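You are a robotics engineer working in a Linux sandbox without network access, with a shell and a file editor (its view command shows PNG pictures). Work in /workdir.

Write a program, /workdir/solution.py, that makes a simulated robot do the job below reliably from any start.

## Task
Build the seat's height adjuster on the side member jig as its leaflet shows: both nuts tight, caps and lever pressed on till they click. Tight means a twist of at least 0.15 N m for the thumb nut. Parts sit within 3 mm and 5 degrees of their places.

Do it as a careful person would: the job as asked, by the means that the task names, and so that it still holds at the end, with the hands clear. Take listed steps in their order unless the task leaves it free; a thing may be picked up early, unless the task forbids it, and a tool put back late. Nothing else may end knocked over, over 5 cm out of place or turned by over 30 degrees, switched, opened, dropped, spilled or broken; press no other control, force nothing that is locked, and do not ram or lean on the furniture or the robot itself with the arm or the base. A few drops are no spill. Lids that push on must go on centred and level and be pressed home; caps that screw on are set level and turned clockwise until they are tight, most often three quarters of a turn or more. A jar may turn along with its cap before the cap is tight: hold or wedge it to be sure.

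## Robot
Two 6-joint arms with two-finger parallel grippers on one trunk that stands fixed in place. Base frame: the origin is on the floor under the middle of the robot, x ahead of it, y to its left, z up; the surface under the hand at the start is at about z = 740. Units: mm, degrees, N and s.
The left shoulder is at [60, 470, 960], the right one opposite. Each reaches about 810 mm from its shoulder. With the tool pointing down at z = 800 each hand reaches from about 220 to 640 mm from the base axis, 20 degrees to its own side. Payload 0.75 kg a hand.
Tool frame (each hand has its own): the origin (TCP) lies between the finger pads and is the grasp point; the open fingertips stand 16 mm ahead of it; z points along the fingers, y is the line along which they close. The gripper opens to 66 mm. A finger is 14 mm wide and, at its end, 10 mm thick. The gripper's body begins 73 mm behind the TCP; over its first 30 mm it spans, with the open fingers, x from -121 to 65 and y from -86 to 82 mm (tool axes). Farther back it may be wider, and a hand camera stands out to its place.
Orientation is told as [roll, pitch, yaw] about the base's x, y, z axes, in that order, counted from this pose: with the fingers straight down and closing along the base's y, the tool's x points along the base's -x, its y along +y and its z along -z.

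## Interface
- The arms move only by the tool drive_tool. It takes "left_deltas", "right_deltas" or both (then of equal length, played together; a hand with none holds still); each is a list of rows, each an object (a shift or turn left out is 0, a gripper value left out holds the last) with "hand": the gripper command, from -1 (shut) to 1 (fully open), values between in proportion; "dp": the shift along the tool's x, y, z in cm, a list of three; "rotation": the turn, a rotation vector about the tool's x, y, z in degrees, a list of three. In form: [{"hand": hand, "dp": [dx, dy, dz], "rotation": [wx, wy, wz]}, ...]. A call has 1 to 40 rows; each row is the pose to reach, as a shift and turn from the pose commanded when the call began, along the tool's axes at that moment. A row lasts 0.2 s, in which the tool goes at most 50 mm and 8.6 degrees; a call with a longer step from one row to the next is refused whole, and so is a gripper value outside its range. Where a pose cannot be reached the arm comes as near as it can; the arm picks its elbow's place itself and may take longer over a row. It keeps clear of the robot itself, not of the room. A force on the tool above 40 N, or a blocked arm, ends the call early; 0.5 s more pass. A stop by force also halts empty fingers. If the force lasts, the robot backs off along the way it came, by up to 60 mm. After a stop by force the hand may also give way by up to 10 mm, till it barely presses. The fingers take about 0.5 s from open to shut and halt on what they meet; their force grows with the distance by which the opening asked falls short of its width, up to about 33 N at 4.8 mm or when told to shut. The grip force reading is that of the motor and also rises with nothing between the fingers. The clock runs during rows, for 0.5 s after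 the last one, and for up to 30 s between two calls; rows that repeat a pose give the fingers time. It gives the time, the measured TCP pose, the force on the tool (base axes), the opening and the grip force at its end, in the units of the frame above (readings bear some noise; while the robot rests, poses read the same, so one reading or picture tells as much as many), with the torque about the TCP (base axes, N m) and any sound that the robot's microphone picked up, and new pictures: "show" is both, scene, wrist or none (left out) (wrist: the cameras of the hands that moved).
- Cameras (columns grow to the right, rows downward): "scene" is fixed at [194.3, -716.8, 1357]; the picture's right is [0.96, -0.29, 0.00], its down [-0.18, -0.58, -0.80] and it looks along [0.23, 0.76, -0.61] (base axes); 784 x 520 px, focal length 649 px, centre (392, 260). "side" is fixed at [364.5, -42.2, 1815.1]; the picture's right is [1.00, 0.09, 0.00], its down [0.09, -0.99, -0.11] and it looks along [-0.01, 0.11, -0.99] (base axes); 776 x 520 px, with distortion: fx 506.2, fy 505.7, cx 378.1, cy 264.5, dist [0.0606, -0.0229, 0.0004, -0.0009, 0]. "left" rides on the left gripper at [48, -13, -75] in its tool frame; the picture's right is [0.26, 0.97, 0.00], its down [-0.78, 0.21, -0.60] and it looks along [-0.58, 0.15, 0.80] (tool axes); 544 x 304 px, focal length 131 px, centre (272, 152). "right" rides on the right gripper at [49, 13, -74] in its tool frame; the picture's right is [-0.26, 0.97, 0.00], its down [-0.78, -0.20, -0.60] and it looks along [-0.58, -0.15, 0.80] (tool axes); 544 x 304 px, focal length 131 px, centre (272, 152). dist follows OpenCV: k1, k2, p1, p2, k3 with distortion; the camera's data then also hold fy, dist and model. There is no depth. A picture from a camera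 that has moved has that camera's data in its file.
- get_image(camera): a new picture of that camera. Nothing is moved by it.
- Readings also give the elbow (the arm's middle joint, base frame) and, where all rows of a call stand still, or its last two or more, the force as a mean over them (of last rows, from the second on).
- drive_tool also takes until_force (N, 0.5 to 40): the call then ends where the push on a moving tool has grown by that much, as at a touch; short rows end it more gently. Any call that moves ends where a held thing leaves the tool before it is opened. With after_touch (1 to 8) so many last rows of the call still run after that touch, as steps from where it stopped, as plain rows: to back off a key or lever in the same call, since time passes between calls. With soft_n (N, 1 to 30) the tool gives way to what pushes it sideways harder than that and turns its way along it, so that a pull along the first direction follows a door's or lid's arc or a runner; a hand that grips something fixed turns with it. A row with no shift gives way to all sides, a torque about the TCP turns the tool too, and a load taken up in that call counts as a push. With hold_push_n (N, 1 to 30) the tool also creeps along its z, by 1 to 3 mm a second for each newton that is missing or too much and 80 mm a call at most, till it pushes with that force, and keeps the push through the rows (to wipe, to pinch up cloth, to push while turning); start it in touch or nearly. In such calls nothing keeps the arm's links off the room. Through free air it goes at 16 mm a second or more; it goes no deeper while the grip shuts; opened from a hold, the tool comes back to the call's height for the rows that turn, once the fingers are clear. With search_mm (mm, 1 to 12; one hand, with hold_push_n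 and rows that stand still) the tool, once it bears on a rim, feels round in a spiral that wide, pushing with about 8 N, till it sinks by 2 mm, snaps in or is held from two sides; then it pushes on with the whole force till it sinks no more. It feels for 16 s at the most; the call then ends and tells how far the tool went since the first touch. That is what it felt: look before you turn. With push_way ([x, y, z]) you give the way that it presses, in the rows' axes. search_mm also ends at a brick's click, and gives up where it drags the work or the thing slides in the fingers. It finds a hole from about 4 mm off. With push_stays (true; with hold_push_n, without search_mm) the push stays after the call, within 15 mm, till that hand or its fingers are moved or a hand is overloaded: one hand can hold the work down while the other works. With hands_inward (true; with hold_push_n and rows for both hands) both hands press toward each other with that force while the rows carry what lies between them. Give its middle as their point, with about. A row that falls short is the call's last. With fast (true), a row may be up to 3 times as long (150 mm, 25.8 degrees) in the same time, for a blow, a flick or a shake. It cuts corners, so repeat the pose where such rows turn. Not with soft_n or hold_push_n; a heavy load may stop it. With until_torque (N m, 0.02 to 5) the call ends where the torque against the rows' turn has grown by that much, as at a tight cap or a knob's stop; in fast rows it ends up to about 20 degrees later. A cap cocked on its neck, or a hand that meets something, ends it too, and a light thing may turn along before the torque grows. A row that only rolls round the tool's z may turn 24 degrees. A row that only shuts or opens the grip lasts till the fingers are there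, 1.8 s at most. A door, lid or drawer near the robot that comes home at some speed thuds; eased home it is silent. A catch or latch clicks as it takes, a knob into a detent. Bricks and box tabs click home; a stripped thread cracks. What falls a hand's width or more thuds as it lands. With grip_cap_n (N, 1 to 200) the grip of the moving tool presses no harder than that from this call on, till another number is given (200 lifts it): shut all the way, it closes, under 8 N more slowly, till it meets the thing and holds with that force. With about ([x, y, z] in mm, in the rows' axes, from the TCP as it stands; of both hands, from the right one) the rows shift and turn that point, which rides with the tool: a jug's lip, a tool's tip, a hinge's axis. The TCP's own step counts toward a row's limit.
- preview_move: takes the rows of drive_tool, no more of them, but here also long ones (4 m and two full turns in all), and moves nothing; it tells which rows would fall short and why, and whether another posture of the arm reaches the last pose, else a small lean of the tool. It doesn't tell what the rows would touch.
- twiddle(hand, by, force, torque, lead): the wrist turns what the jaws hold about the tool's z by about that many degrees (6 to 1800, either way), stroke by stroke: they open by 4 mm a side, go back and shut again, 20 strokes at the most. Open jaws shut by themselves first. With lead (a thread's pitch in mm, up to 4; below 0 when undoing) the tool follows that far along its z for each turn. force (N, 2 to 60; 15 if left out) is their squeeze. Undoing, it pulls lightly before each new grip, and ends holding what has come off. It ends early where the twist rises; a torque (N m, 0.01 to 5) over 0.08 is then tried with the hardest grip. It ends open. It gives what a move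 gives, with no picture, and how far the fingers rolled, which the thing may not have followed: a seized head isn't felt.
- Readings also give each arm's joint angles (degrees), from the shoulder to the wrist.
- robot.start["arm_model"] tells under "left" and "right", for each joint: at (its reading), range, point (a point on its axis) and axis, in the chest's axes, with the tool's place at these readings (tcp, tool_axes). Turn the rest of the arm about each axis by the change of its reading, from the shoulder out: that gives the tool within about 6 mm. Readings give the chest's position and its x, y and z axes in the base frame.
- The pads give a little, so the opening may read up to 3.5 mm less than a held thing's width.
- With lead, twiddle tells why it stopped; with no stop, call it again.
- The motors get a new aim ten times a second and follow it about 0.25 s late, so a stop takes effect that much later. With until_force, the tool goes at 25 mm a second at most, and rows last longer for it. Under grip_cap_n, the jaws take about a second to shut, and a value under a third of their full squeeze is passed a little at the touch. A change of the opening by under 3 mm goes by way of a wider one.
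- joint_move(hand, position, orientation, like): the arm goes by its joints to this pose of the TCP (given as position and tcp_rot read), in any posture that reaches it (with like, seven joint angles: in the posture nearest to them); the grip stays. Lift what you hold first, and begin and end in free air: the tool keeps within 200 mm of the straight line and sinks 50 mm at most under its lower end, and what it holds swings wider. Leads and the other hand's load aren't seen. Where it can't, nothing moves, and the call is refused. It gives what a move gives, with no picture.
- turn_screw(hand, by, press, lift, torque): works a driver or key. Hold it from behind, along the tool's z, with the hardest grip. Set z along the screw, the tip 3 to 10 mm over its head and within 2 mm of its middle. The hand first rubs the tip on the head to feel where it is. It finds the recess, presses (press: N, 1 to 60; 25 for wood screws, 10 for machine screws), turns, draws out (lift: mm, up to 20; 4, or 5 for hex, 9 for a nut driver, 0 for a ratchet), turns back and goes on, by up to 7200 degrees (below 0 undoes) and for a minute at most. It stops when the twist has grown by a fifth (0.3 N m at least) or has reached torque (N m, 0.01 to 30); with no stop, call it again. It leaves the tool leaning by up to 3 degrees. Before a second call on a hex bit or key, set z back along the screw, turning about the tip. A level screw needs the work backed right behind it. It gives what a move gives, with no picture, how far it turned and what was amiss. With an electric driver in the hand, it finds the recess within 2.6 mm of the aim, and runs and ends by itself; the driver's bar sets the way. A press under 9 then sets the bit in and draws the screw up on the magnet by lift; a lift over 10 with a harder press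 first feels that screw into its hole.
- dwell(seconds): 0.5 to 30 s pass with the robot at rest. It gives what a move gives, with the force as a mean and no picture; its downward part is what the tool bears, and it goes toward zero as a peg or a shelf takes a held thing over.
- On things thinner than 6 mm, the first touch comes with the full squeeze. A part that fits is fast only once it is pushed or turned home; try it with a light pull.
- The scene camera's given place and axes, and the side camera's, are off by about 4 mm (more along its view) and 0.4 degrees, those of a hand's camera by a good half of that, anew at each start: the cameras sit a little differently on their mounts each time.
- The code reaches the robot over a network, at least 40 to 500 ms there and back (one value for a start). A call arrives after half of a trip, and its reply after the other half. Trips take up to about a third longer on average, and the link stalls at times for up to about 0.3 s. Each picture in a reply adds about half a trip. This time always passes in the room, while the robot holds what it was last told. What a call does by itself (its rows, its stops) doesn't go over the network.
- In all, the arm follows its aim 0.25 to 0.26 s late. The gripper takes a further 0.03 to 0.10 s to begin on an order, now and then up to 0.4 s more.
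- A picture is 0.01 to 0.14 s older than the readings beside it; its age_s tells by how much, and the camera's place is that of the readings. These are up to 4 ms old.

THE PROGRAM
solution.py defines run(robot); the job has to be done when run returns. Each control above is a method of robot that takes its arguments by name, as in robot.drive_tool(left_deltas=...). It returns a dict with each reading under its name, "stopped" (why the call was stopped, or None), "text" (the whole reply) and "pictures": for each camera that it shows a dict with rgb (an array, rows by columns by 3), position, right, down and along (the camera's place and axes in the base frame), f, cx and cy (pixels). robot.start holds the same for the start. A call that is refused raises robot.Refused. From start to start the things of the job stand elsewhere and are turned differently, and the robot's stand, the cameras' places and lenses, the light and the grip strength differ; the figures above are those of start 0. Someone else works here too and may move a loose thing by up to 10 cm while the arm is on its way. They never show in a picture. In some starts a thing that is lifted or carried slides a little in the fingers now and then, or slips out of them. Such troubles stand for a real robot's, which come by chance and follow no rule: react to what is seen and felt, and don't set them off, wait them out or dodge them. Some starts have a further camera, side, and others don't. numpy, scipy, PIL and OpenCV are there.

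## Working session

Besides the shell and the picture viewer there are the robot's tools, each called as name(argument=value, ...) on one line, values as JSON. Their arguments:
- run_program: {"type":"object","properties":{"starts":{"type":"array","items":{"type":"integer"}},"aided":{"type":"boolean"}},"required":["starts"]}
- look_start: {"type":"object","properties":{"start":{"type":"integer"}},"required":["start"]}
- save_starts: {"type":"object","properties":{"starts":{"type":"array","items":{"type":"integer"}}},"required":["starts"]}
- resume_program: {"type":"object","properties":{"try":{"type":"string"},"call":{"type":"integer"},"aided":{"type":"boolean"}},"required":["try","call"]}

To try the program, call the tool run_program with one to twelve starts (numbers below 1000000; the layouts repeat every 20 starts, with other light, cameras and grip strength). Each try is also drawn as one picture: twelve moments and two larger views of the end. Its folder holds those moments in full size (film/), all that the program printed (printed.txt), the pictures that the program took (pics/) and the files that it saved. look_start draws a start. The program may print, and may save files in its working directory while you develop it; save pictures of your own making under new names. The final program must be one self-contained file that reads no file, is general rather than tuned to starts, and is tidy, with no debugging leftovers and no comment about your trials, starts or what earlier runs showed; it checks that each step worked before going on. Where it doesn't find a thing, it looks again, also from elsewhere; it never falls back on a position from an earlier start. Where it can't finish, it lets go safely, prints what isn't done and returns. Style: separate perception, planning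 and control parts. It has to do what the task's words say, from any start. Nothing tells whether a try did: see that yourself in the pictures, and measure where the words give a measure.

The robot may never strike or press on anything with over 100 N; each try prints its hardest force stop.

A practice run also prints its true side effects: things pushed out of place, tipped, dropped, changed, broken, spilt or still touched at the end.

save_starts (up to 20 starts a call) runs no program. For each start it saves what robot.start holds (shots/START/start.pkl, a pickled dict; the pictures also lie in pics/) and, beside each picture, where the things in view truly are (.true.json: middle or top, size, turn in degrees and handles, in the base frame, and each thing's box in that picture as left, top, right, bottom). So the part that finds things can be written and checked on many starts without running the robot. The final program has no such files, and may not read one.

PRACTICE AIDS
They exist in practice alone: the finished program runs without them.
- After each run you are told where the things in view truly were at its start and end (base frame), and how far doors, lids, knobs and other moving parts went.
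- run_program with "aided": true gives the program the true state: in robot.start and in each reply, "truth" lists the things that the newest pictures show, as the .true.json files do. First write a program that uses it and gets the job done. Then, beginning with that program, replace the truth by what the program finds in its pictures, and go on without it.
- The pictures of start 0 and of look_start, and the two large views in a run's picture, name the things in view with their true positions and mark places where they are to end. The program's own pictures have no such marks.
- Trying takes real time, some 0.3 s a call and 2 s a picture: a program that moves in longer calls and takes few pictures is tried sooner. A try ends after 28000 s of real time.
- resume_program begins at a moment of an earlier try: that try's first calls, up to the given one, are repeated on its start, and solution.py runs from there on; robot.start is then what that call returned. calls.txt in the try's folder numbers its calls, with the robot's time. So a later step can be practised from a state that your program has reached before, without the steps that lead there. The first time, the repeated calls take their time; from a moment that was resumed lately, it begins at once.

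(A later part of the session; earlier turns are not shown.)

View /workdir/v/scene0.png

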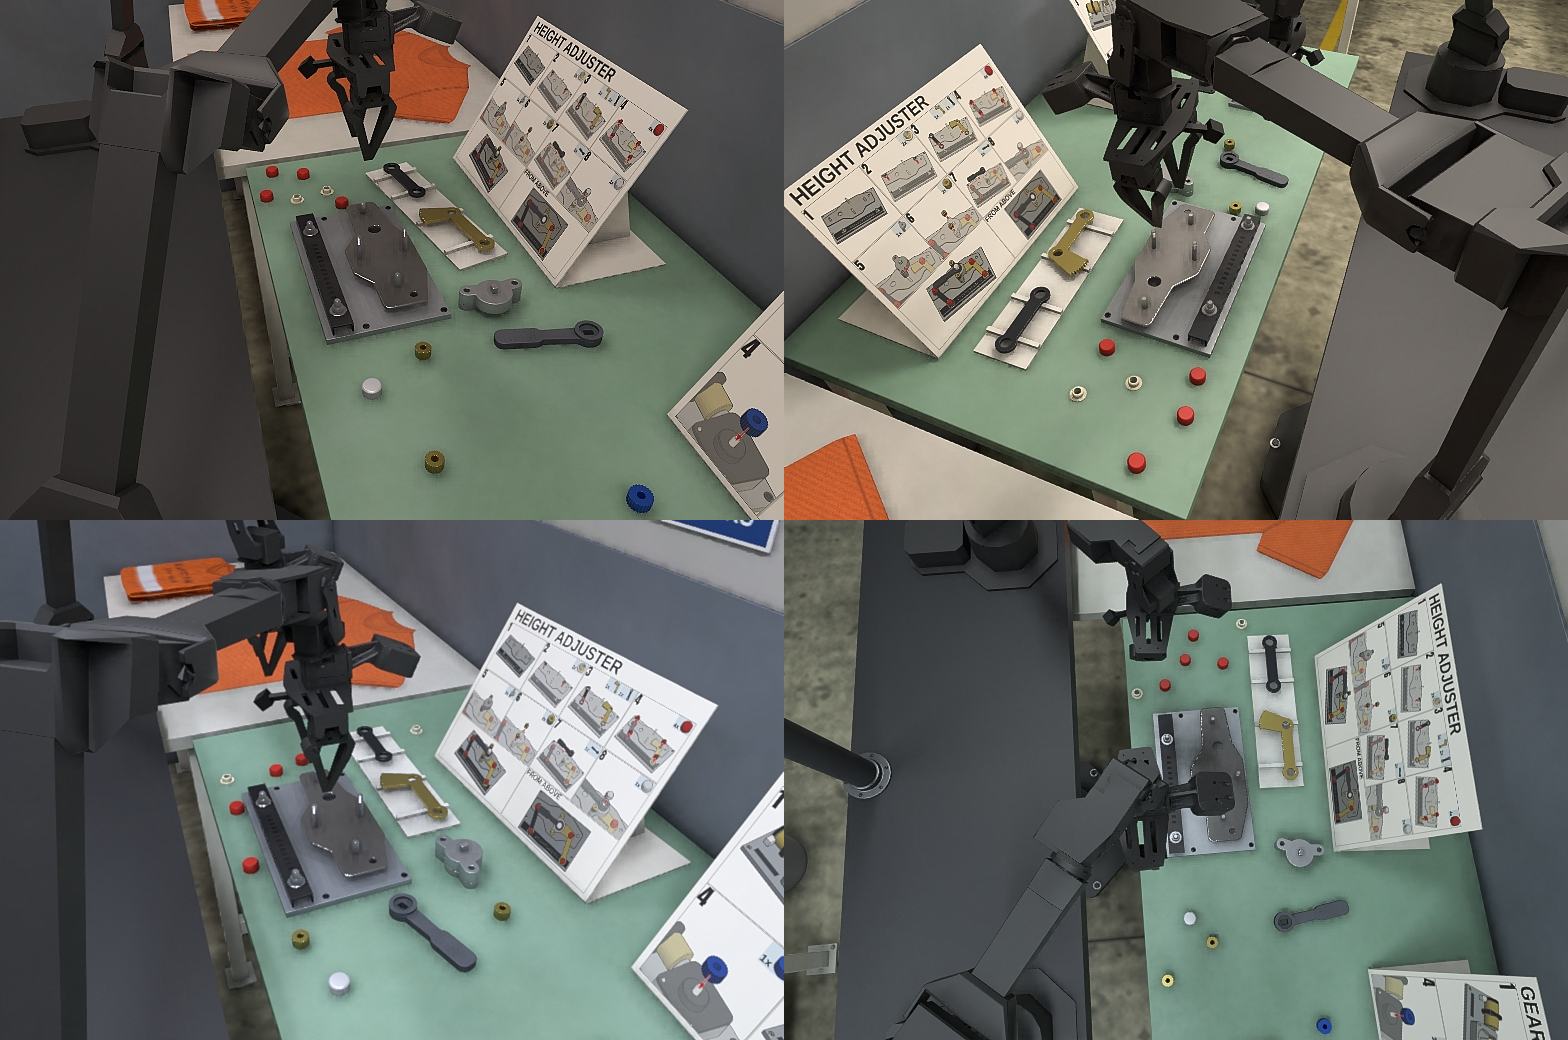

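View /workdir/v/scene4.png

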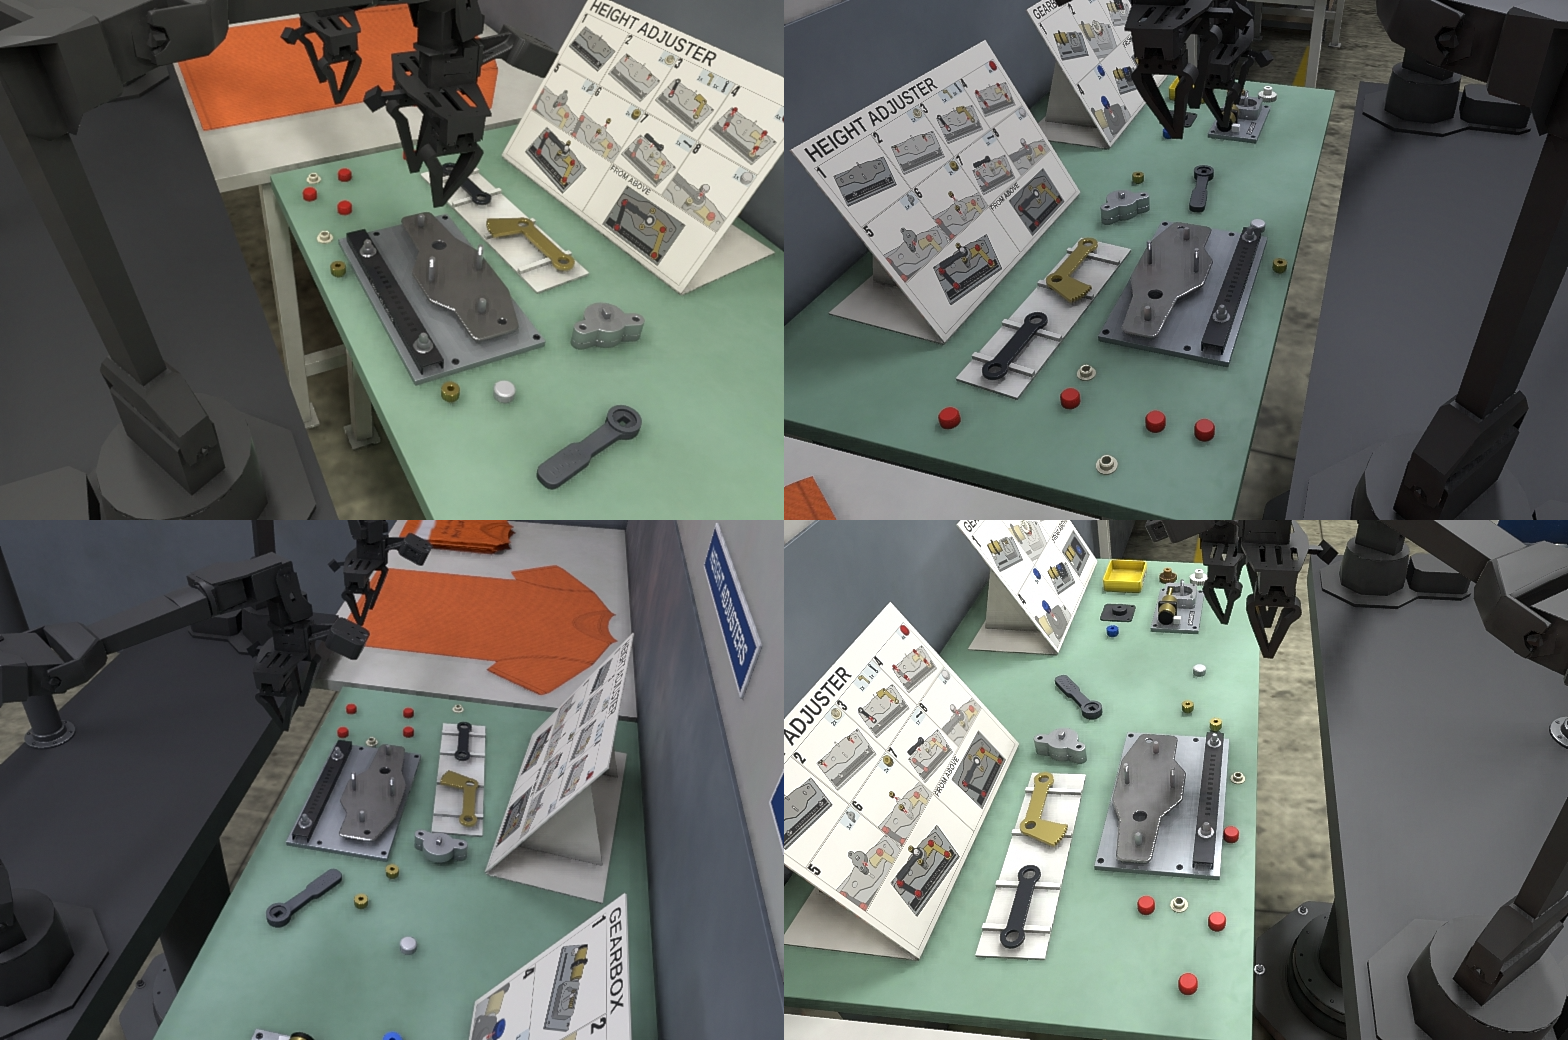

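```bash
cd /workdir; python3 - <<'E'
import json,glob
for i in range(20):
    T={}
    for f in glob.glob(f'shots/{i}/pics/*.true.json'):
        for t in json.load(open(f))['things']:
            T[(t['name'],tuple(t['centre']))]=t
    s=''
    for (n,c),t in sorted(T.items()):
        s+=f" {n.split()[0][:3]}{n.split()[-1][:3]}({c[0]:.0f},{c[1]:.0f}"+(f"|{t['yaw']:.0f})" if n.split()[-1] in('link','unit','lever','pad','leaflet') else ')')
    print(i,len(T),s, set((t['name'],tuple(t['size']),t['tilt'],tuple(t['foot_top_z'])) for t in T.values()) if i in (1,) else '')
E
```

```text
0 15  frolin(505,277|-79) heilea(725,135|-90) heilev(569,-170|-13) hubcap(317,-188) linpad(523,182|-79) pivbus(306,288) pivbus(364,300) ratuni(524,-85|-94) retcap(255,311) retcap(277,397) retcap(333,370) retcap(380,247) thunut(354,-314) thunut(398,-147) toolin(537,100|-79) 
1 14  frolin(616,307|-90) heilev(396,-182|-12) hubcap(348,-79) linpad(617,210|-90) pivbus(417,341) pivbus(482,386) ratuni(529,-92|-95) retcap(329,364) retcap(335,299) retcap(364,449) retcap(478,302) thunut(394,-60) thunut(465,-242) toolin(617,127|-90) {('thumb nut', (22.0, 22.0, 16.0), 0, (740.0, 756.0)), ('retaining cap', (24.0, 24.0, 14.0), 0, (740.0, 754.0)), ('toothed link', (152.0, 70.0, 6.0), 0, (752.0, 758.0)), ('ratchet unit', (53.0, 94.0, 41.0), 0, (740.0, 781.0)), ('hub cap', (26.0, 26.0, 14.0), 0, (740.0, 754.0)), ('pivot bush', (24.0, 24.0, 10.0), 0, (740.0, 750.0)), ('front link', (131.0, 32.0, 6.0), 0, (752.0, 758.0)), ('height lever', (147.0, 38.0, 16.0), 0, (740.0, 756.0)), ('link pad', (340.0, 90.0, 12.0), 0, (740.0, 752.0))}
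2 16  frolin(538,272|-90) heilea(740,1|-86) heilev(443,-188|108) hubcap(310,-223) knunut(545,-420) linpad(538,175|-90) pivbus(267,270) pivbus(639,308) ratuni(542,-83|7) retcap(258,26) retcap(266,175) retcap(351,262) retcap(403,280) thunut(286,-142) thunut(544,-193) toolin(537,92|-90) 
3 14  frolin(591,199|-92) heilev(601,-323|-172) hubcap(369,-309) linpad(586,102|-92) pivbus(301,160) pivbus(540,305) ratuni(591,-205|-105) retcap(361,172) retcap(409,227) retcap(432,283) retcap(489,213) thunut(318,-416) thunut(407,-356) toolin(581,19|-92) 
4 14  frolin(571,21|-85) heilev(473,-496|14) hubcap(423,-392) linpad(580,-76|-85) pivbus(315,-20) pivbus(346,144) ratuni(591,-346|80) retcap(325,96) retcap(366,39) retcap(397,131) retcap(525,152) thunut(309,-106) thunut(362,-371) toolin(586,-158|-85) 
5 15  frolin(555,260|-95) heilea(739,60|-93) heilev(425,-218|-82) hubcap(302,-122) linpad(546,163|-95) pivbus(378,396) pivbus(452,272) ratuni(539,-110|-40) retcap(284,322) retcap(343,326) retcap(453,321) retcap(578,388) thunut(249,-18) thunut(546,-220) toolin(537,81|-95) 
6 14  frolin(536,268|-84) heilev(352,-200|-121) hubcap(532,-258) linpad(547,171|-84) pivbus(351,237) pivbus(505,400) ratuni(542,-55|-98) retcap(278,342) retcap(285,252) retcap(403,355) retcap(418,284) thunut(442,-192) thunut(475,-118) toolin(554,89|-84) 
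7 13  frolin(593,338|-87) heilev(621,-138|131) hubcap(398,-246) pivbus(312,50) pivbus(383,308) ratuni(612,11|-102) retcap(318,177) retcap(330,332) retcap(360,425) retcap(427,316) thunut(356,-77) thunut(411,-123) toolin(601,159|-87) 
8 15  frolin(558,315|-93) heilev(478,-162|158) hubcap(475,-310) knunut(545,-420) linpad(552,218|-93) pivbus(244,-2) pivbus(268,173) ratuni(568,-54|-92) retcap(304,367) retcap(328,249) retcap(384,325) retcap(444,278) thunut(292,-276) thunut(330,-156) toolin(546,135|-93) 
9 16  frolin(555,72|-90) geacov(549,-710) heilev(503,-390|32) hubcap(363,-432) knunut(545,-620) linpad(554,-25|-90) pivbus(245,-257) pivbus(421,58) ratuni(549,-259|-76) retcap(257,-152) retcap(348,200) retcap(357,67) retcap(399,157) thunut(270,-376) thunut(324,-325) toolin(553,-108|-90) 
10 15  frolin(540,168|-91) heilea(739,-105|-87) heilev(525,-354|111) hubcap(409,-314) linpad(539,71|-91) pivbus(292,218) pivbus(363,298) ratuni(550,-170|-84) retcap(274,153) retcap(303,287) retcap(369,227) retcap(386,148) thunut(279,-296) thunut(356,-364) toolin(536,-12|-91) 
11 14  frolin(582,338|-87) heilev(555,-108|-8) hubcap(394,-117) linpad(587,242|-87) pivbus(455,285) pivbus(455,376) ratuni(619,-21|-89) retcap(301,83) retcap(392,301) retcap(398,383) retcap(530,450) thunut(352,-86) thunut(473,-184) toolin(590,159|-87) 
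12 15  frolin(501,131|-79) heilev(517,-337|-24) hubcap(253,-323) knunut(545,-620) linpad(520,36|-79) pivbus(265,-113) pivbus(294,201) ratuni(548,-220|-96) retcap(289,48) retcap(302,138) retcap(335,50) retcap(368,194) thunut(341,-431) thunut(399,-531) toolin(535,-45|-79) 
13 15  frolin(559,309|-96) heilea(741,86|-93) heilev(477,-124|0) hubcap(352,-248) linpad(549,213|-96) pivbus(314,354) pivbus(430,306) ratuni(542,-28|-109) retcap(257,147) retcap(290,267) retcap(356,263) retcap(407,354) thunut(445,-270) thunut(564,-173) toolin(540,131|-96) 
14 14  frolin(612,265|-89) heilev(407,-242|-155) hubcap(544,-283) linpad(613,168|-89) pivbus(322,355) pivbus(347,219) ratuni(625,-100|164) retcap(308,25) retcap(349,285) retcap(444,239) retcap(493,249) thunut(296,-121) thunut(331,-380) toolin(613,85|-89) 
15 14  frolin(613,221|-94) heilev(526,-212|-17) hubcap(348,-287) linpad(605,124|-94) pivbus(317,111) pivbus(318,170) ratuni(604,-116|-90) retcap(310,268) retcap(380,232) retcap(458,336) retcap(471,190) thunut(312,-139) thunut(335,-204) toolin(598,41|-94) 
16 14  frolin(574,269|-83) heilev(439,-327|-89) hubcap(344,-333) linpad(586,173|-83) pivbus(308,202) pivbus(315,124) ratuni(580,-197|114) retcap(326,291) retcap(364,240) retcap(413,326) retcap(435,223) thunut(293,-55) thunut(308,-217) toolin(595,91|-83) 
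17 15  frolin(558,79|-88) heilea(737,-4|-88) heilev(498,-416|-43) hubcap(288,-340) linpad(561,-18|-88) pivbus(289,163) pivbus(293,115) ratuni(563,-257|-106) retcap(387,143) retcap(408,73) retcap(462,91) retcap(581,192) thunut(263,-71) thunut(453,-511) toolin(563,-100|-88) 
18 14  frolin(597,259|-85) heilev(454,-230|161) hubcap(336,-302) linpad(605,163|-85) pivbus(476,292) pivbus(477,235) ratuni(461,-365|174) retcap(298,47) retcap(389,313) retcap(429,199) retcap(527,-125) thunut(291,0) thunut(650,-155) toolin(611,80|-85) 
19 14  frolin(559,178|-92) heilev(445,-281|13) hubcap(281,-218) linpad(556,81|-92) pivbus(429,133) pivbus(439,277) ratuni(532,-144|-75) retcap(273,143) retcap(321,175) retcap(408,212) retcap(512,292) thunut(269,-3) thunut(344,-439) toolin(552,-2|-92) 
```

look_start(start=13)

```text
t: 0.0
left_position: [338.7, 246.1, 1029.4]
left_tcp_rot: [0.4, 0.4, -0.1]
left_wrist_force: [0.5, -0.1, 0.4]
left_ft_torque: [-0.03, 0.03, 0.0]
left_finger_gap: 66.1
left_gripper_force: 0.0
left_joint angles: [38.8, 0.3, 0.0, 95.6, 0.0, 84.7, 38.7]
left_elbow: [106.6, 433.7, 1260.5]
right_position: [344.6, -78.1, 976.6]
right_tcp_rot: [-0.6, 0.4, 0.0]
right_wrist_force: [-0.1, 0.7, 0.5]
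right_ft_torque: [-0.02, 0.03, 0.02]
right_finger_gap: 66.0
right_gripper_force: 0.1
right_joint angles: [54.0, 26.7, 0.0, 68.2, 0.0, 85.9, 53.9]
right_elbow: [173.1, -319.2, 1201.4]
chest position: [0.1, -0.1, 960.0]
chest axes: [[1.0, 0.0, 0.0], [0.0, 1.0, 0.0], [0.0, 0.0, 1.0]]
pictures: runs/002_start13/pics/000_scene.png, runs/002_start13/pics/000_right.png, runs/002_start13/pics/000_left.png, runs/002_start13/pics/000_side.png
```

```bash
cd /workdir; cat > rect.py <<'E'
import pickle,cv2,numpy as np,json,sys
def project(p,P):
    d=np.asarray(P,float)-p['position']
    x=d@p['right'];y=d@p['down'];z=d@p['along']
    x=x/z;y=y/z
    if p.get('dist') is not None:
        k1,k2,p1,p2,k3=p['dist'];r2=x*x+y*y
        k=1+k1*r2+k2*r2*r2+k3*r2**3
        x,y=x*k+2*p1*x*y+p2*(r2+2*x*x),y*k+p1*(r2+2*y*y)+2*p2*x*y
    return np.stack([p['cx']+p['f']*x,p['cy']+p.get('fy',p['f'])*y],-1)
def ortho(p,x0,x1,y0,y1,z,res=0.5):
    xs=np.arange(x1,x0,-res);ys=np.arange(y1,y0,-res)
    X,Y=np.meshgrid(xs,ys,indexing='ij')
    uv=project(p,np.stack([X,Y,np.full_like(X,z)],-1)).astype(np.float32)
    return cv2.remap(p['rgb'],uv[...,0]-.5,uv[...,1]-.5,cv2.INTER_CUBIC)
def load(i): return pickle.load(open(f'/workdir/shots/{i}/start.pkl','rb'))
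E
python3 - <<'E'
import sys; sys.path.insert(0,'/workdir')
from rect import *
for s in (1,5):
    p=load(s)['pictures']['scene']
    im=p['rgb'][:,:,::-1]
    q={1:[(-38,205),(197,44),(295,188),(152,358)],5:[(8,152),(205,41),(296,193),(161,342)]}[s]
    H=cv2.getPerspectiveTransform(np.float32(q),np.float32([(0,0),(1400,0),(1400,1000),(0,1000)]))
    cv2.imwrite(f'/workdir/v/leaf{s}.png',cv2.warpPerspective(im,H,(1400,1000),flags=cv2.INTER_CUBIC))
E
```

```text
(no output)
```

View /workdir/v/leaf1.png

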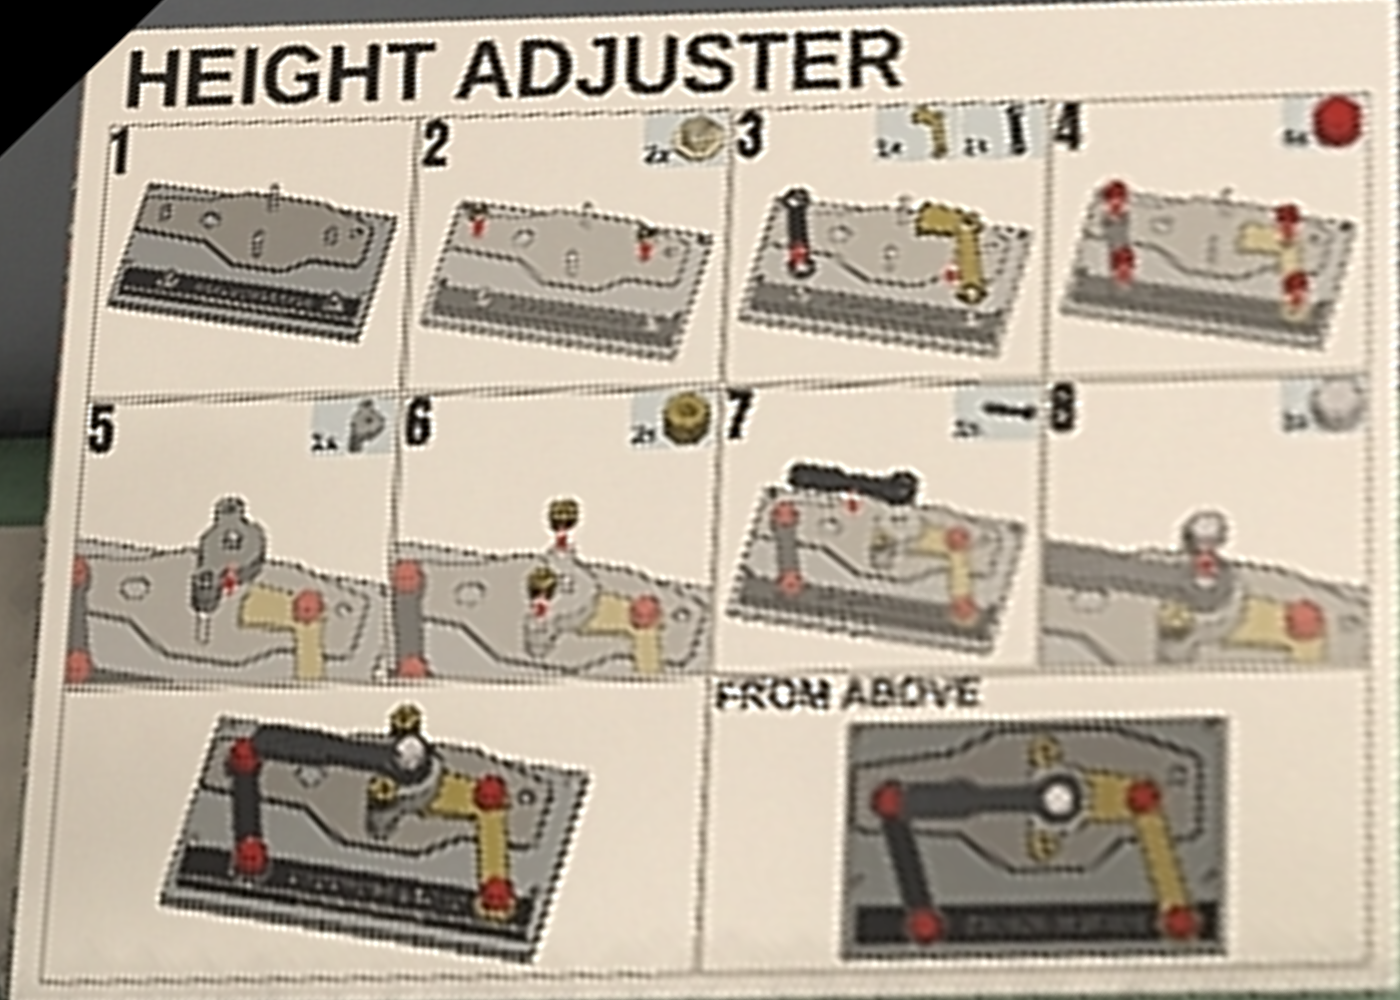

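View /workdir/runs/002_start13/pics/000_scene.png

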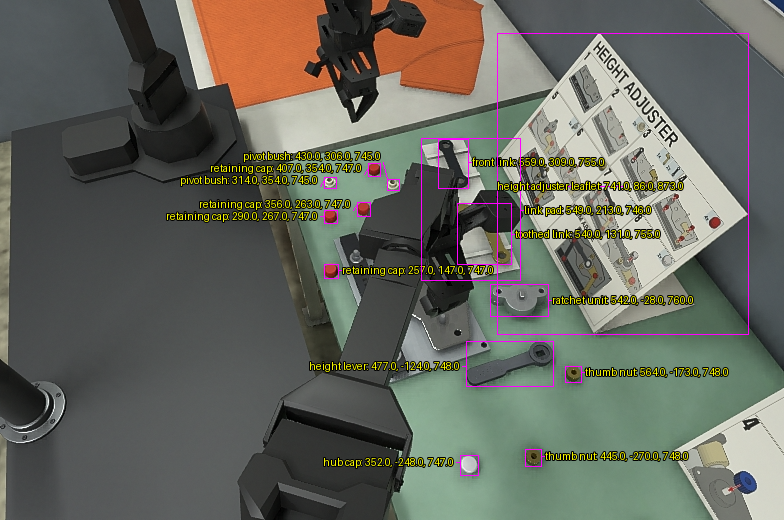

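```bash
cd /workdir; cat > base.py <<'E'
import numpy as np, pickle, time
from scipy.spatial.transform import Rotation as Rot
R0=np.diag([-1.,1,-1])
def rpy(r): return Rot.from_euler('xyz',r,degrees=True).as_matrix()@R0
LOG=[]
class Rig:
    def __init__(s,robot):
        s.r=robot; s.last=robot.start
    def pose(s,h): return np.array(s.last[h+'_position'],float), rpy(s.last[h+'_tcp_rot'])
    def keep(s,rep,tag=''):
        s.last=rep; d=dict(rep); d['tag']=tag; LOG.append(d); return rep
    def rows(s,h,p,R,step=30,turn=6,hand=None):
        p0,Rc=s.pose(h)
        d=Rc.T@(np.array(p,float)-p0); w=Rot.from_matrix(Rc.T@R).as_rotvec(degrees=True)
        n=int(max(1,np.ceil(np.linalg.norm(d)/step),np.ceil(np.linalg.norm(w)/turn)))
        rows=[{'dp':list(d*k/n/10),'rotation':list(w*k/n)} for k in range(1,n+1)]
        if hand is not None:
            for r in rows: r['hand']=hand
        return rows
    def go(s,h,p,e=(0,0,0),tag='',hand=None,step=30,**kw):
        rows=s.rows(h,p,rpy(e),step=step,hand=hand)
        t=time.time()
        rep=s.keep(s.r.drive_tool(**{h+'_deltas':rows},**kw),tag)
        print(tag,h,'want',np.round(p,1),e,'got',rep[h+'_position'],rep[h+'_tcp_rot'],'F',rep[h+'_wrist_force'],'t',rep['t'],rep['stopped'],'wall %.1f'%(time.time()-t))
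        return rep
    def pic(s,c,tag=''):
        t=time.time()
        rep=s.r.get_image(camera=c); d=dict(s.last); d.update(rep); d['tag']=tag; LOG.append(d)
        print('pic',c,'wall %.1f'%(time.time()-t))
        return rep
def save(): pickle.dump(LOG,open('log.pkl','wb'))
E
cat base.py > solution.py; cat >> solution.py <<'E'
def run(robot):
    g=Rig(robot); g.keep(robot.start,'start')
    import os; print(os.getcwd(), os.listdir('.'), os.cpu_count())
    print(robot.start.get('truth'))
    r=g.go('left',[330,450,1000]); print(r['text']); print(r.keys())
    g.go('right',[330,-450,1000])
    r=g.pic('scene'); print(r['text'], r.keys()); g.pic('side')
    for p in ([400,70,950],[400,70,880],[400,150,860],[400,0,860],[340,150,850],[340,0,850],[460,70,850]):
        g.go('left',p,show='wrist',tag='jig')
    g.go('left',[460,70,930])
    g.go('left',[520,150,900],(0,-30,0),show='wrist',tag='leaf')
    g.go('left',[560,200,900],(0,-30,0),show='wrist',tag='leaf')
    g.go('left',[560,60,900],(0,-30,0),show='wrist',tag='leaf')
    g.go('left',[400,300,900],show='wrist')
    for hand in (0.5,0,-0.25,-0.5,-1):
        g.go('left',[400,300,900],hand=hand,show='wrist',tag='fingers')
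    save()
E
```

```text
(no output)
```

run_program(starts=[0], aided=true)

```text
start 0: the program ran to its end; ended at 34 s after 21 calls; force stops 0; side effects: none; picture: runs/003_start0/film.png
truly, at the start (base frame, mm): pivot bush middle [364.0, 300.0, 745.0], turned 172.0 degrees; pivot bush middle [306.0, 288.0, 745.0], turned -123.0 degrees; front link middle [505.0, 277.0, 755.0], turned -79.0 degrees; toothed link middle [537.0, 100.0, 755.0], turned -79.0 degrees; ratchet unit middle [524.0, -85.0, 760.0], turned -94.0 degrees; retaining cap middle [277.0, 397.0, 747.0], turned 39.0 degrees; retaining cap middle [333.0, 370.0, 747.0], turned -93.0 degrees; retaining cap middle [380.0, 247.0, 747.0], turned 2.0 degrees; retaining cap middle [255.0, 311.0, 747.0], turned -93.0 degrees; thumb nut middle [398.0, -147.0, 748.0], turned -121.0 degrees; thumb nut middle [354.0, -314.0, 748.0], turned 51.0 degrees; height lever middle [569.0, -170.0, 748.0], turned -13.0 degrees; hub cap middle [317.0, -188.0, 747.0], turned -75.0 degrees; link pad middle [523.0, 182.0, 746.0], turned -79.0 degrees; height adjuster leaflet middle [725.0, 135.0, 873.0], turned -90.0 degrees
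truly, at the end (base frame, mm): pivot bush middle [364.0, 300.0, 745.0], turned 172.0 degrees; pivot bush middle [306.0, 288.0, 745.0], turned -123.0 degrees; front link middle [505.0, 277.0, 755.0], turned -79.0 degrees; toothed link middle [537.0, 100.0, 755.0], turned -79.0 degrees; ratchet unit middle [524.0, -85.0, 760.0], turned -94.0 degrees; retaining cap middle [277.0, 397.0, 747.0], turned 39.0 degrees; retaining cap middle [333.0, 370.0, 747.0], turned -93.0 degrees; retaining cap middle [380.0, 247.0, 747.0], turned 2.0 degrees; retaining cap middle [255.0, 311.0, 747.0], turned -93.0 degrees; thumb nut middle [398.0, -147.0, 748.0], turned -121.0 degrees; thumb nut middle [354.0, -314.0, 748.0], turned 51.0 degrees; height lever middle [569.0, -170.0, 748.0], turned -13.0 degrees; hub cap middle [317.0, -188.0, 747.0], turned -75.0 degrees; link pad middle [523.0, 182.0, 746.0], turned -79.0 degrees; knurled nut middle [545.0, -420.0, 748.0], turned 90.0 degrees; gearbox cover middle [549.0, -510.0, 748.0], turned -90.0 degrees
, 'right_gripper_force', 'right_joint angles', 'right_elbow', "left joints allow a turn about the tool's z of", 'chest position', 'chest axes', 'truth', 'pictures'])
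 right want [ 330 -450 1000] (0, 0, 0) got [329.9, -448.8, 997.5] [0.7, 0.7, 0.1] F [8.2, 1.4, 2.6] t 5.4 None wall 1.4
pic scene wall 1.0
taken dict_keys(['stopped', 'text', 'taken', 'truth', 'pictures'])
pic side wall 0.9
jig left want [400  70 950] (0, 0, 0) got [399.2, 73.3, 954.0] [0.4, -0.9, 0.1] F [-10.4, 12.4, -3.6] t 8.9 None wall 1.7
jig left want [400  70 880] (0, 0, 0) got [403.3, 66.2, 886.9] [-0.1, -0.9, 0.1] F [1.4, -2.2, 3.6] t 10.2 None wall 0.9
jig left want [400 150 860] (0, 0, 0) got [394.9, 151.2, 838.3] [1.3, 1.7, -0.3] F [9.0, -9.7, -3.1] t 11.5 None wall 0.9
jig left want [400   0 860] (0, 0, 0) got [403.5, 2.9, 876.6] [-1.1, -0.8, 0.3] F [-11.5, 16.2, -2.7] t 13.3 None wall 1.0
jig left want [340 150 850] (0, 0, 0) got [337.4, 146.1, 837.5] [1.3, 0.7, 0.0] F [7.5, -8.9, -3.0] t 15.2 None wall 1.1
jig left want [340   0 850] (0, 0, 0) got [341.7, 5.2, 866.1] [-1.1, -1.1, 0.0] F [-7.5, 13.0, -1.0] t 16.8 None wall 1.1
jig left want [460  70 850] (0, 0, 0) got [456.2, 68.8, 848.4] [-0.3, 0.1, -0.1] F [-13.3, 12.9, -0.6] t 18.5 None wall 1.0
 left want [460  70 930] (0, 0, 0) got [460.7, 67.4, 930.1] [-0.2, 0.1, -0.2] F [-16.1, 14.2, -3.6] t 19.8 None wall 0.5
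leaf left want [520 150 900] (0, -30, 0) got [520.3, 149.9, 881.1] [1.7, -28.3, -0.8] F [11.0, -10.0, -1.8] t 21.6 None wall 1.2
leaf left want [560 200 900] (0, -30, 0) got [559.1, 200.1, 898.6] [0.0, -29.8, 0.1] F [10.2, -6.7, -2.8] t 22.9 None wall 1.0
leaf left want [560  60 900] (0, -30, 0) got [561.7, 65.2, 924.3] [-1.4, -31.5, 0.8] F [-13.6, 14.2, -2.1] t 24.6 None wall 1.0
 left want [400 300 900] (0, 0, 0) got [401.9, 294.3, 890.4] [0.3, 0.4, 0.1] F [9.2, -6.2, -1.9] t 27.4 None wall 1.6
fingers left want [400 300 900] (0, 0, 0) got [399.8, 299.6, 900.8] [0.1, 0.2, -0.2] F [8.6, -5.9, -1.8] t 28.8 None wall 1.1
fingers left want [400 300 900] (0, 0, 0) got [398.4, 300.9, 900.0] [0.1, 0.4, -0.3] F [9.2, -5.7, -1.5] t 30.1 None wall 0.8
fingers left want [400 300 900] (0, 0, 0) got [399.0, 301.0, 899.5] [0.0, 0.0, -0.1] F [6.2, -3.7, -2.6] t 31.5 None wall 0.8
fingers left want [400 300 900] (0, 0, 0) got [399.4, 300.8, 899.7] [-0.1, -0.1, 0.2] F [5.6, -1.8, -1.5] t 32.9 None wall 0.8
fingers left want [400 300 900] (0, 0, 0) got [399.3, 300.7, 900.0] [-0.2, -0.1, 0.2] F [-1.1, 0.0, -4.7] t 34.3 None wall 0.8
```

```bash
cd /workdir; ls -R runs/003_start0; head -c 5000 runs/003_start0/printed.txt | cut -c1-900; cat runs/003_start0/calls.txt | cut -c1-250 | head
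```

```text
runs/003_start0:
calls.txt
film
film.png
log.pkl
pics
printed.txt
solution.py

runs/003_start0/film:
00_0s.png
01_5s.png
02_5s.png
03_6s.png
04_12s.png
05_17s.png
06_17s.png
07_23s.png
08_29s.png
09_34s.png
10_34s.png
11_34s.png

runs/003_start0/pics:
000_left.json
000_left.png
000_right.json
000_right.png
000_scene.json
000_scene.png
000_side.json
000_side.png
004_scene.json
004_scene.png
005_side.json
005_side.png
006_left.json
006_left.png
007_left.json
007_left.png
008_left.json
008_left.png
010_left.json
010_left.png
011_left.json
011_left.png
012_left.json
012_left.png
014_left.json
014_left.png
016_left.json
016_left.png
017_left.json
017_left.png
019_left.json
019_left.png
020_left.json
020_left.png
021_left.json
021_left.png
023_left.json
023_left.png
024_left.json
024_left.png
025_left.json
025_left.png
026_left.json
026_left.png
/workdir/runs/003_start0 ['.link', 'solution.py', 'printed.txt', 'pics'] 2
[{'name': 'pivot bush', 'centre': [364.0, 300.0, 745.0], 'size': [24.0, 24.0, 10.0], 'yaw': 172.0, 'tilt': 0, 'foot_top_z': [740.0, 750.0]}, {'name': 'pivot bush', 'centre': [306.0, 288.0, 745.0], 'size': [24.0, 24.0, 10.0], 'yaw': -123.0, 'tilt': 0, 'foot_top_z': [740.0, 750.0]}, {'name': 'front link', 'centre': [505.0, 277.0, 755.0], 'size': [131.0, 32.0, 6.0], 'yaw': -79.0, 'tilt': 0, 'foot_top_z': [752.0, 758.0]}, {'name': 'toothed link', 'centre': [537.0, 100.0, 755.0], 'size': [152.0, 70.0, 6.0], 'yaw': -79.0, 'tilt': 0, 'foot_top_z': [752.0, 758.0]}, {'name': 'ratchet unit', 'centre': [524.0, -85.0, 760.0], 'size': [53.0, 94.0, 41.0], 'yaw': -94.0, 'tilt': 0, 'foot_top_z': [740.0, 781.0]}, {'name': 'retaining cap', 'centre': [277.0, 397.0, 747.0], 'size': [24.0, 24.0, 14.0], 'yaw': 39.0, 'tilt': 0, 'foot_top_z': [740.0, 754.0]}, {'name': 'retaining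 cap', 'centre': [333.0, 370.0, 7
 left want [ 330  450 1000] (0, 0, 0) got [332.6, 448.9, 998.1] [-0.2, 0.7, -0.1] F [8.7, -1.0, 2.9] t 2.0 None wall 0.8
t: 2.0
left_position: [332.6, 448.9, 998.1]
left_tcp_rot: [-0.2, 0.7, -0.1]
left_wrist_force: [8.7, -1.0, 2.9]
left_ft_torque: [0.07, 0.21, 0.01]
left_finger_gap: 66.0
left_gripper_force: 0.0
left_joint angles: [4.2, -14.3, 0.0, 117.3, 0.3, 77.7, 4.0]
left_elbow: [43.8, 470.3, 1265.6]
right_position: [349.6, -54.5, 1026.8]
right_tcp_rot: [-0.6, 0.5, 0.1]
right_wrist_force: [1.9, 1.0, 1.3]
right_ft_torque: [-0.11, 0.09, -0.01]
right_finger_gap: 65.9
right_gripper_force: 0.0
right_joint angles: [55.1, 32.9, 0.0, 48.1, 0.1, 99.8, 54.9]
right_elbow: [185.3, -295.6, 1178.4]
left joints allow a turn about the tool's z of: [170.0, -170.0]
chest position: [-0.1, 0.0, 960.1]
chest axes: [[1.0, 0.0, 0.0], [0.0, 1.0, 0.0], [0.0, 0.0, 1.0]]
dict_keys(['stopped', 'text', 't', 'left_position', 'left_tcp_rot', 'left_wrist_force', 'left_ft_torque', 'left_finger_gap', 'left_gripper_force', 'left_joint angles', 'left_elbow', 'right_position', 'right_tcp_rot', 'right_wrist_force', 'right_ft_torque', 'right_finger_gap', 'right_gripper_force', 'right_joint angles', 'right_elbow', "left joints allow a turn about the tool's z of", 'chest position', 'chest axes', 'truth', 'pictures'])
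 right want [ 330 -450 1000] (0, 0, 0) got [329.9, -448.8, 997.5] [0.7, 0.7, 0.1] F [8.2, 1.4, 2.6] t 5.4 None wall 1.4
pic scene wall 1.0
taken dict_keys(['stopped', 'text', 'taken', 'truth', 'pictures'])
pic side wall 0.9
jig left want [400  70 950] (0, 0, 0) got [399.2, 73.3, 954.0] [0.4, -0.9, 0.1] F [-10.4, 12.4, -3.6] t 8.9 None wall 1.7
jig left want [400  70 880] (0, 0, 0) got [403.3, 66.2, 886.9] [-0.1, -0.9, 0.1] F [1.4, -2.2, 3.6] t 10.2 None wall 0.9
jig left want [400 150 860] (0, 0, 0) got [394.9, 151.2, 838.3] [1.3, 1.7, -0.3] F [9.0, -9.7, -3.1] t 11.5 None wall 0.9
jig left want [400   0 860] (0, 0, 0) got [403.5, 2.9, 876.6] [-1.1, -0.8, 0.3] F [-11.5, 16.2, -2.7] t 13.3 None wall 1.0
jig left want [340 150 850] (0, 0, 0) got [337.4, 146.1, 837.5] [1.3, 0.7, 0.0] F [7.5, -8.9, -3.0] t 15.2 None wall 1.1
jig left want [340   0 850] (0, 0, 0) got [341.7, 5.2, 866.1] [-1.1, -1.1, 0.0] F [-7.5, 13.0, -1.0] t 16.8 None wall 1.1
jig left want [460  70 850] (0, 0, 0) got [456.2, 68.8, 848.4] [-0.3, 0.1, -0.1] F [-13.3, 12.9, -0.6] t 18.5 None wall 1.0
 left want [460  70 930] (0, 0, 0) got [460.7, 67.4, 930.1] [-0.2, 0.1, -0.2] F [-16.1, 14.2, -3.6] t 19.8 None wall 0.5
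leaf left want [520 150 900] (0, -30, 0) got [520.3, 149.9, 881.1] [1.7, -28.3, -0.8] F [11.0, -10.0, -1.8] t 21.6 None wall 1.2
leaf left want [560 200 900] (0, -30, 0) got [559.1, 200.1, 898.6] [0.0, -29.8, 0.1] F [10.2, -6.7, -2.8] t 22.9 None wall 1.0
leaf left want [560  60 900] (0, -3
1 2.0 s drive_tool
2 5.4 s drive_tool
3 5.5 s get_image
4 5.7 s get_image
5 8.9 s drive_tool
6 10.2 s drive_tool
7 11.5 s drive_tool
8 13.3 s drive_tool
9 15.2 s drive_tool
10 16.8 s drive_tool
```

View /workdir/runs/003_start0/film.png

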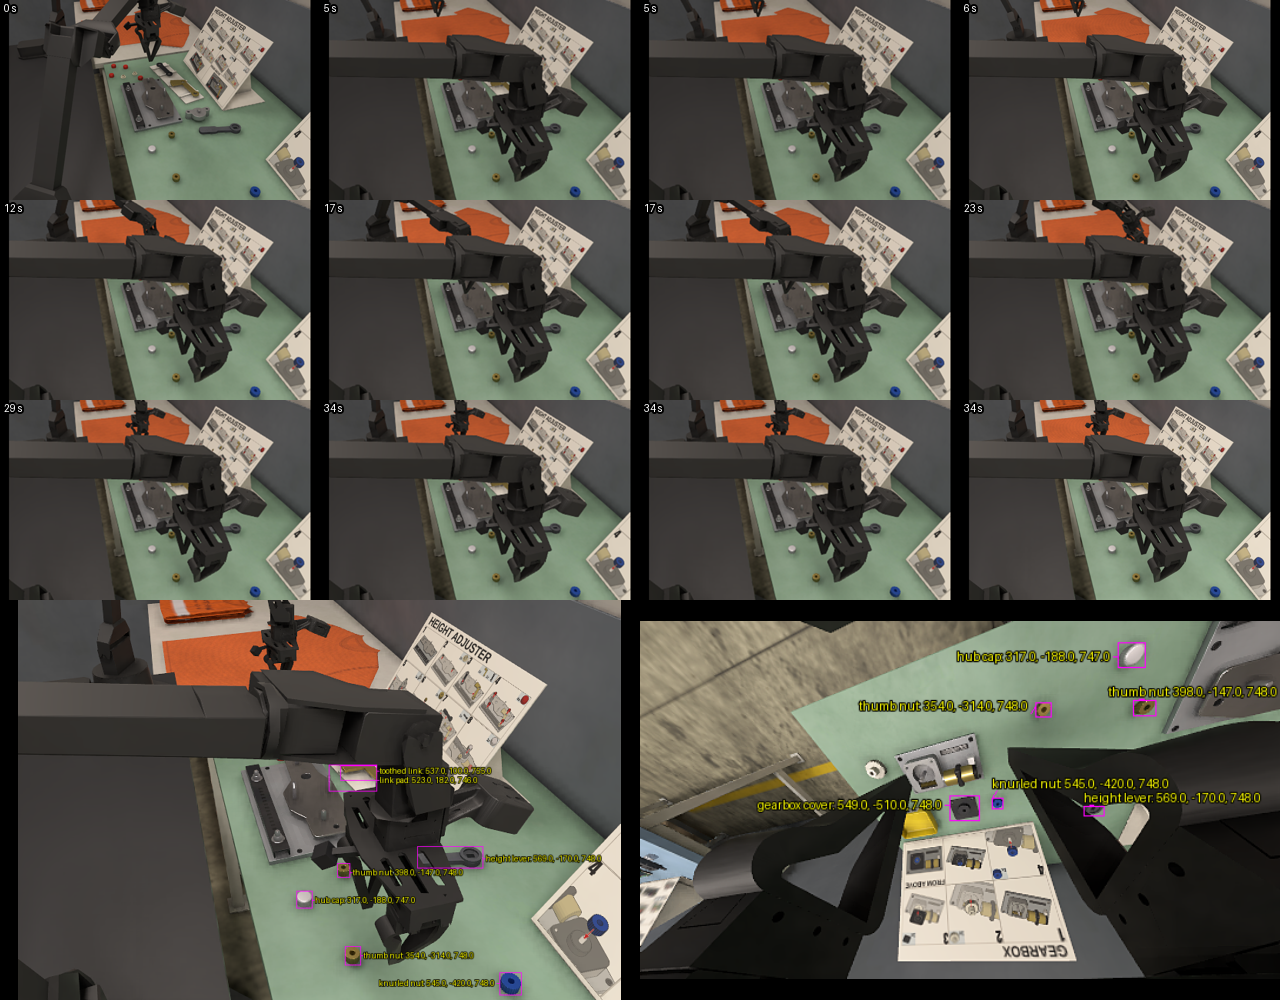

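```bash
cd /workdir; cat > mont.py <<'E'
import cv2,sys,numpy as np
def mont(ims,out,cols=2,s=1.5,labels=None):
    o=[]
    for k,im in enumerate(ims):
        im=cv2.resize(im,None,fx=s,fy=s,interpolation=cv2.INTER_CUBIC) if s!=1 else im.copy()
        if labels: cv2.putText(im,str(labels[k]),(4,14),0,0.5,(0,255,255),1,cv2.LINE_AA)
        o.append(im)
    h=max(i.shape[0] for i in o);w=max(i.shape[1] for i in o)
    o=[cv2.copyMakeBorder(i,0,h-i.shape[0],0,w-i.shape[1],0) for i in o]
    while len(o)%cols:o.append(np.zeros_like(o[0]))
    cv2.imwrite(out,np.vstack([np.hstack(o[i:i+cols]) for i in range(0,len(o),cols)]))
if __name__=='__main__':
    mont([cv2.imread(f) for f in sys.argv[4:]],sys.argv[1],int(sys.argv[2]),float(sys.argv[3]),[f.split('/')[-1] for f in sys.argv[4:]])
E
P=runs/003_start0/pics; python3 mont.py v/a.png 2 1.7 $P/{006,007,008,010,011,012}_left.png;  python3 mont.py v/b.png 2 1.7 $P/{017,019,020,023,025,026}_left.png
```

```text
(no output)
```

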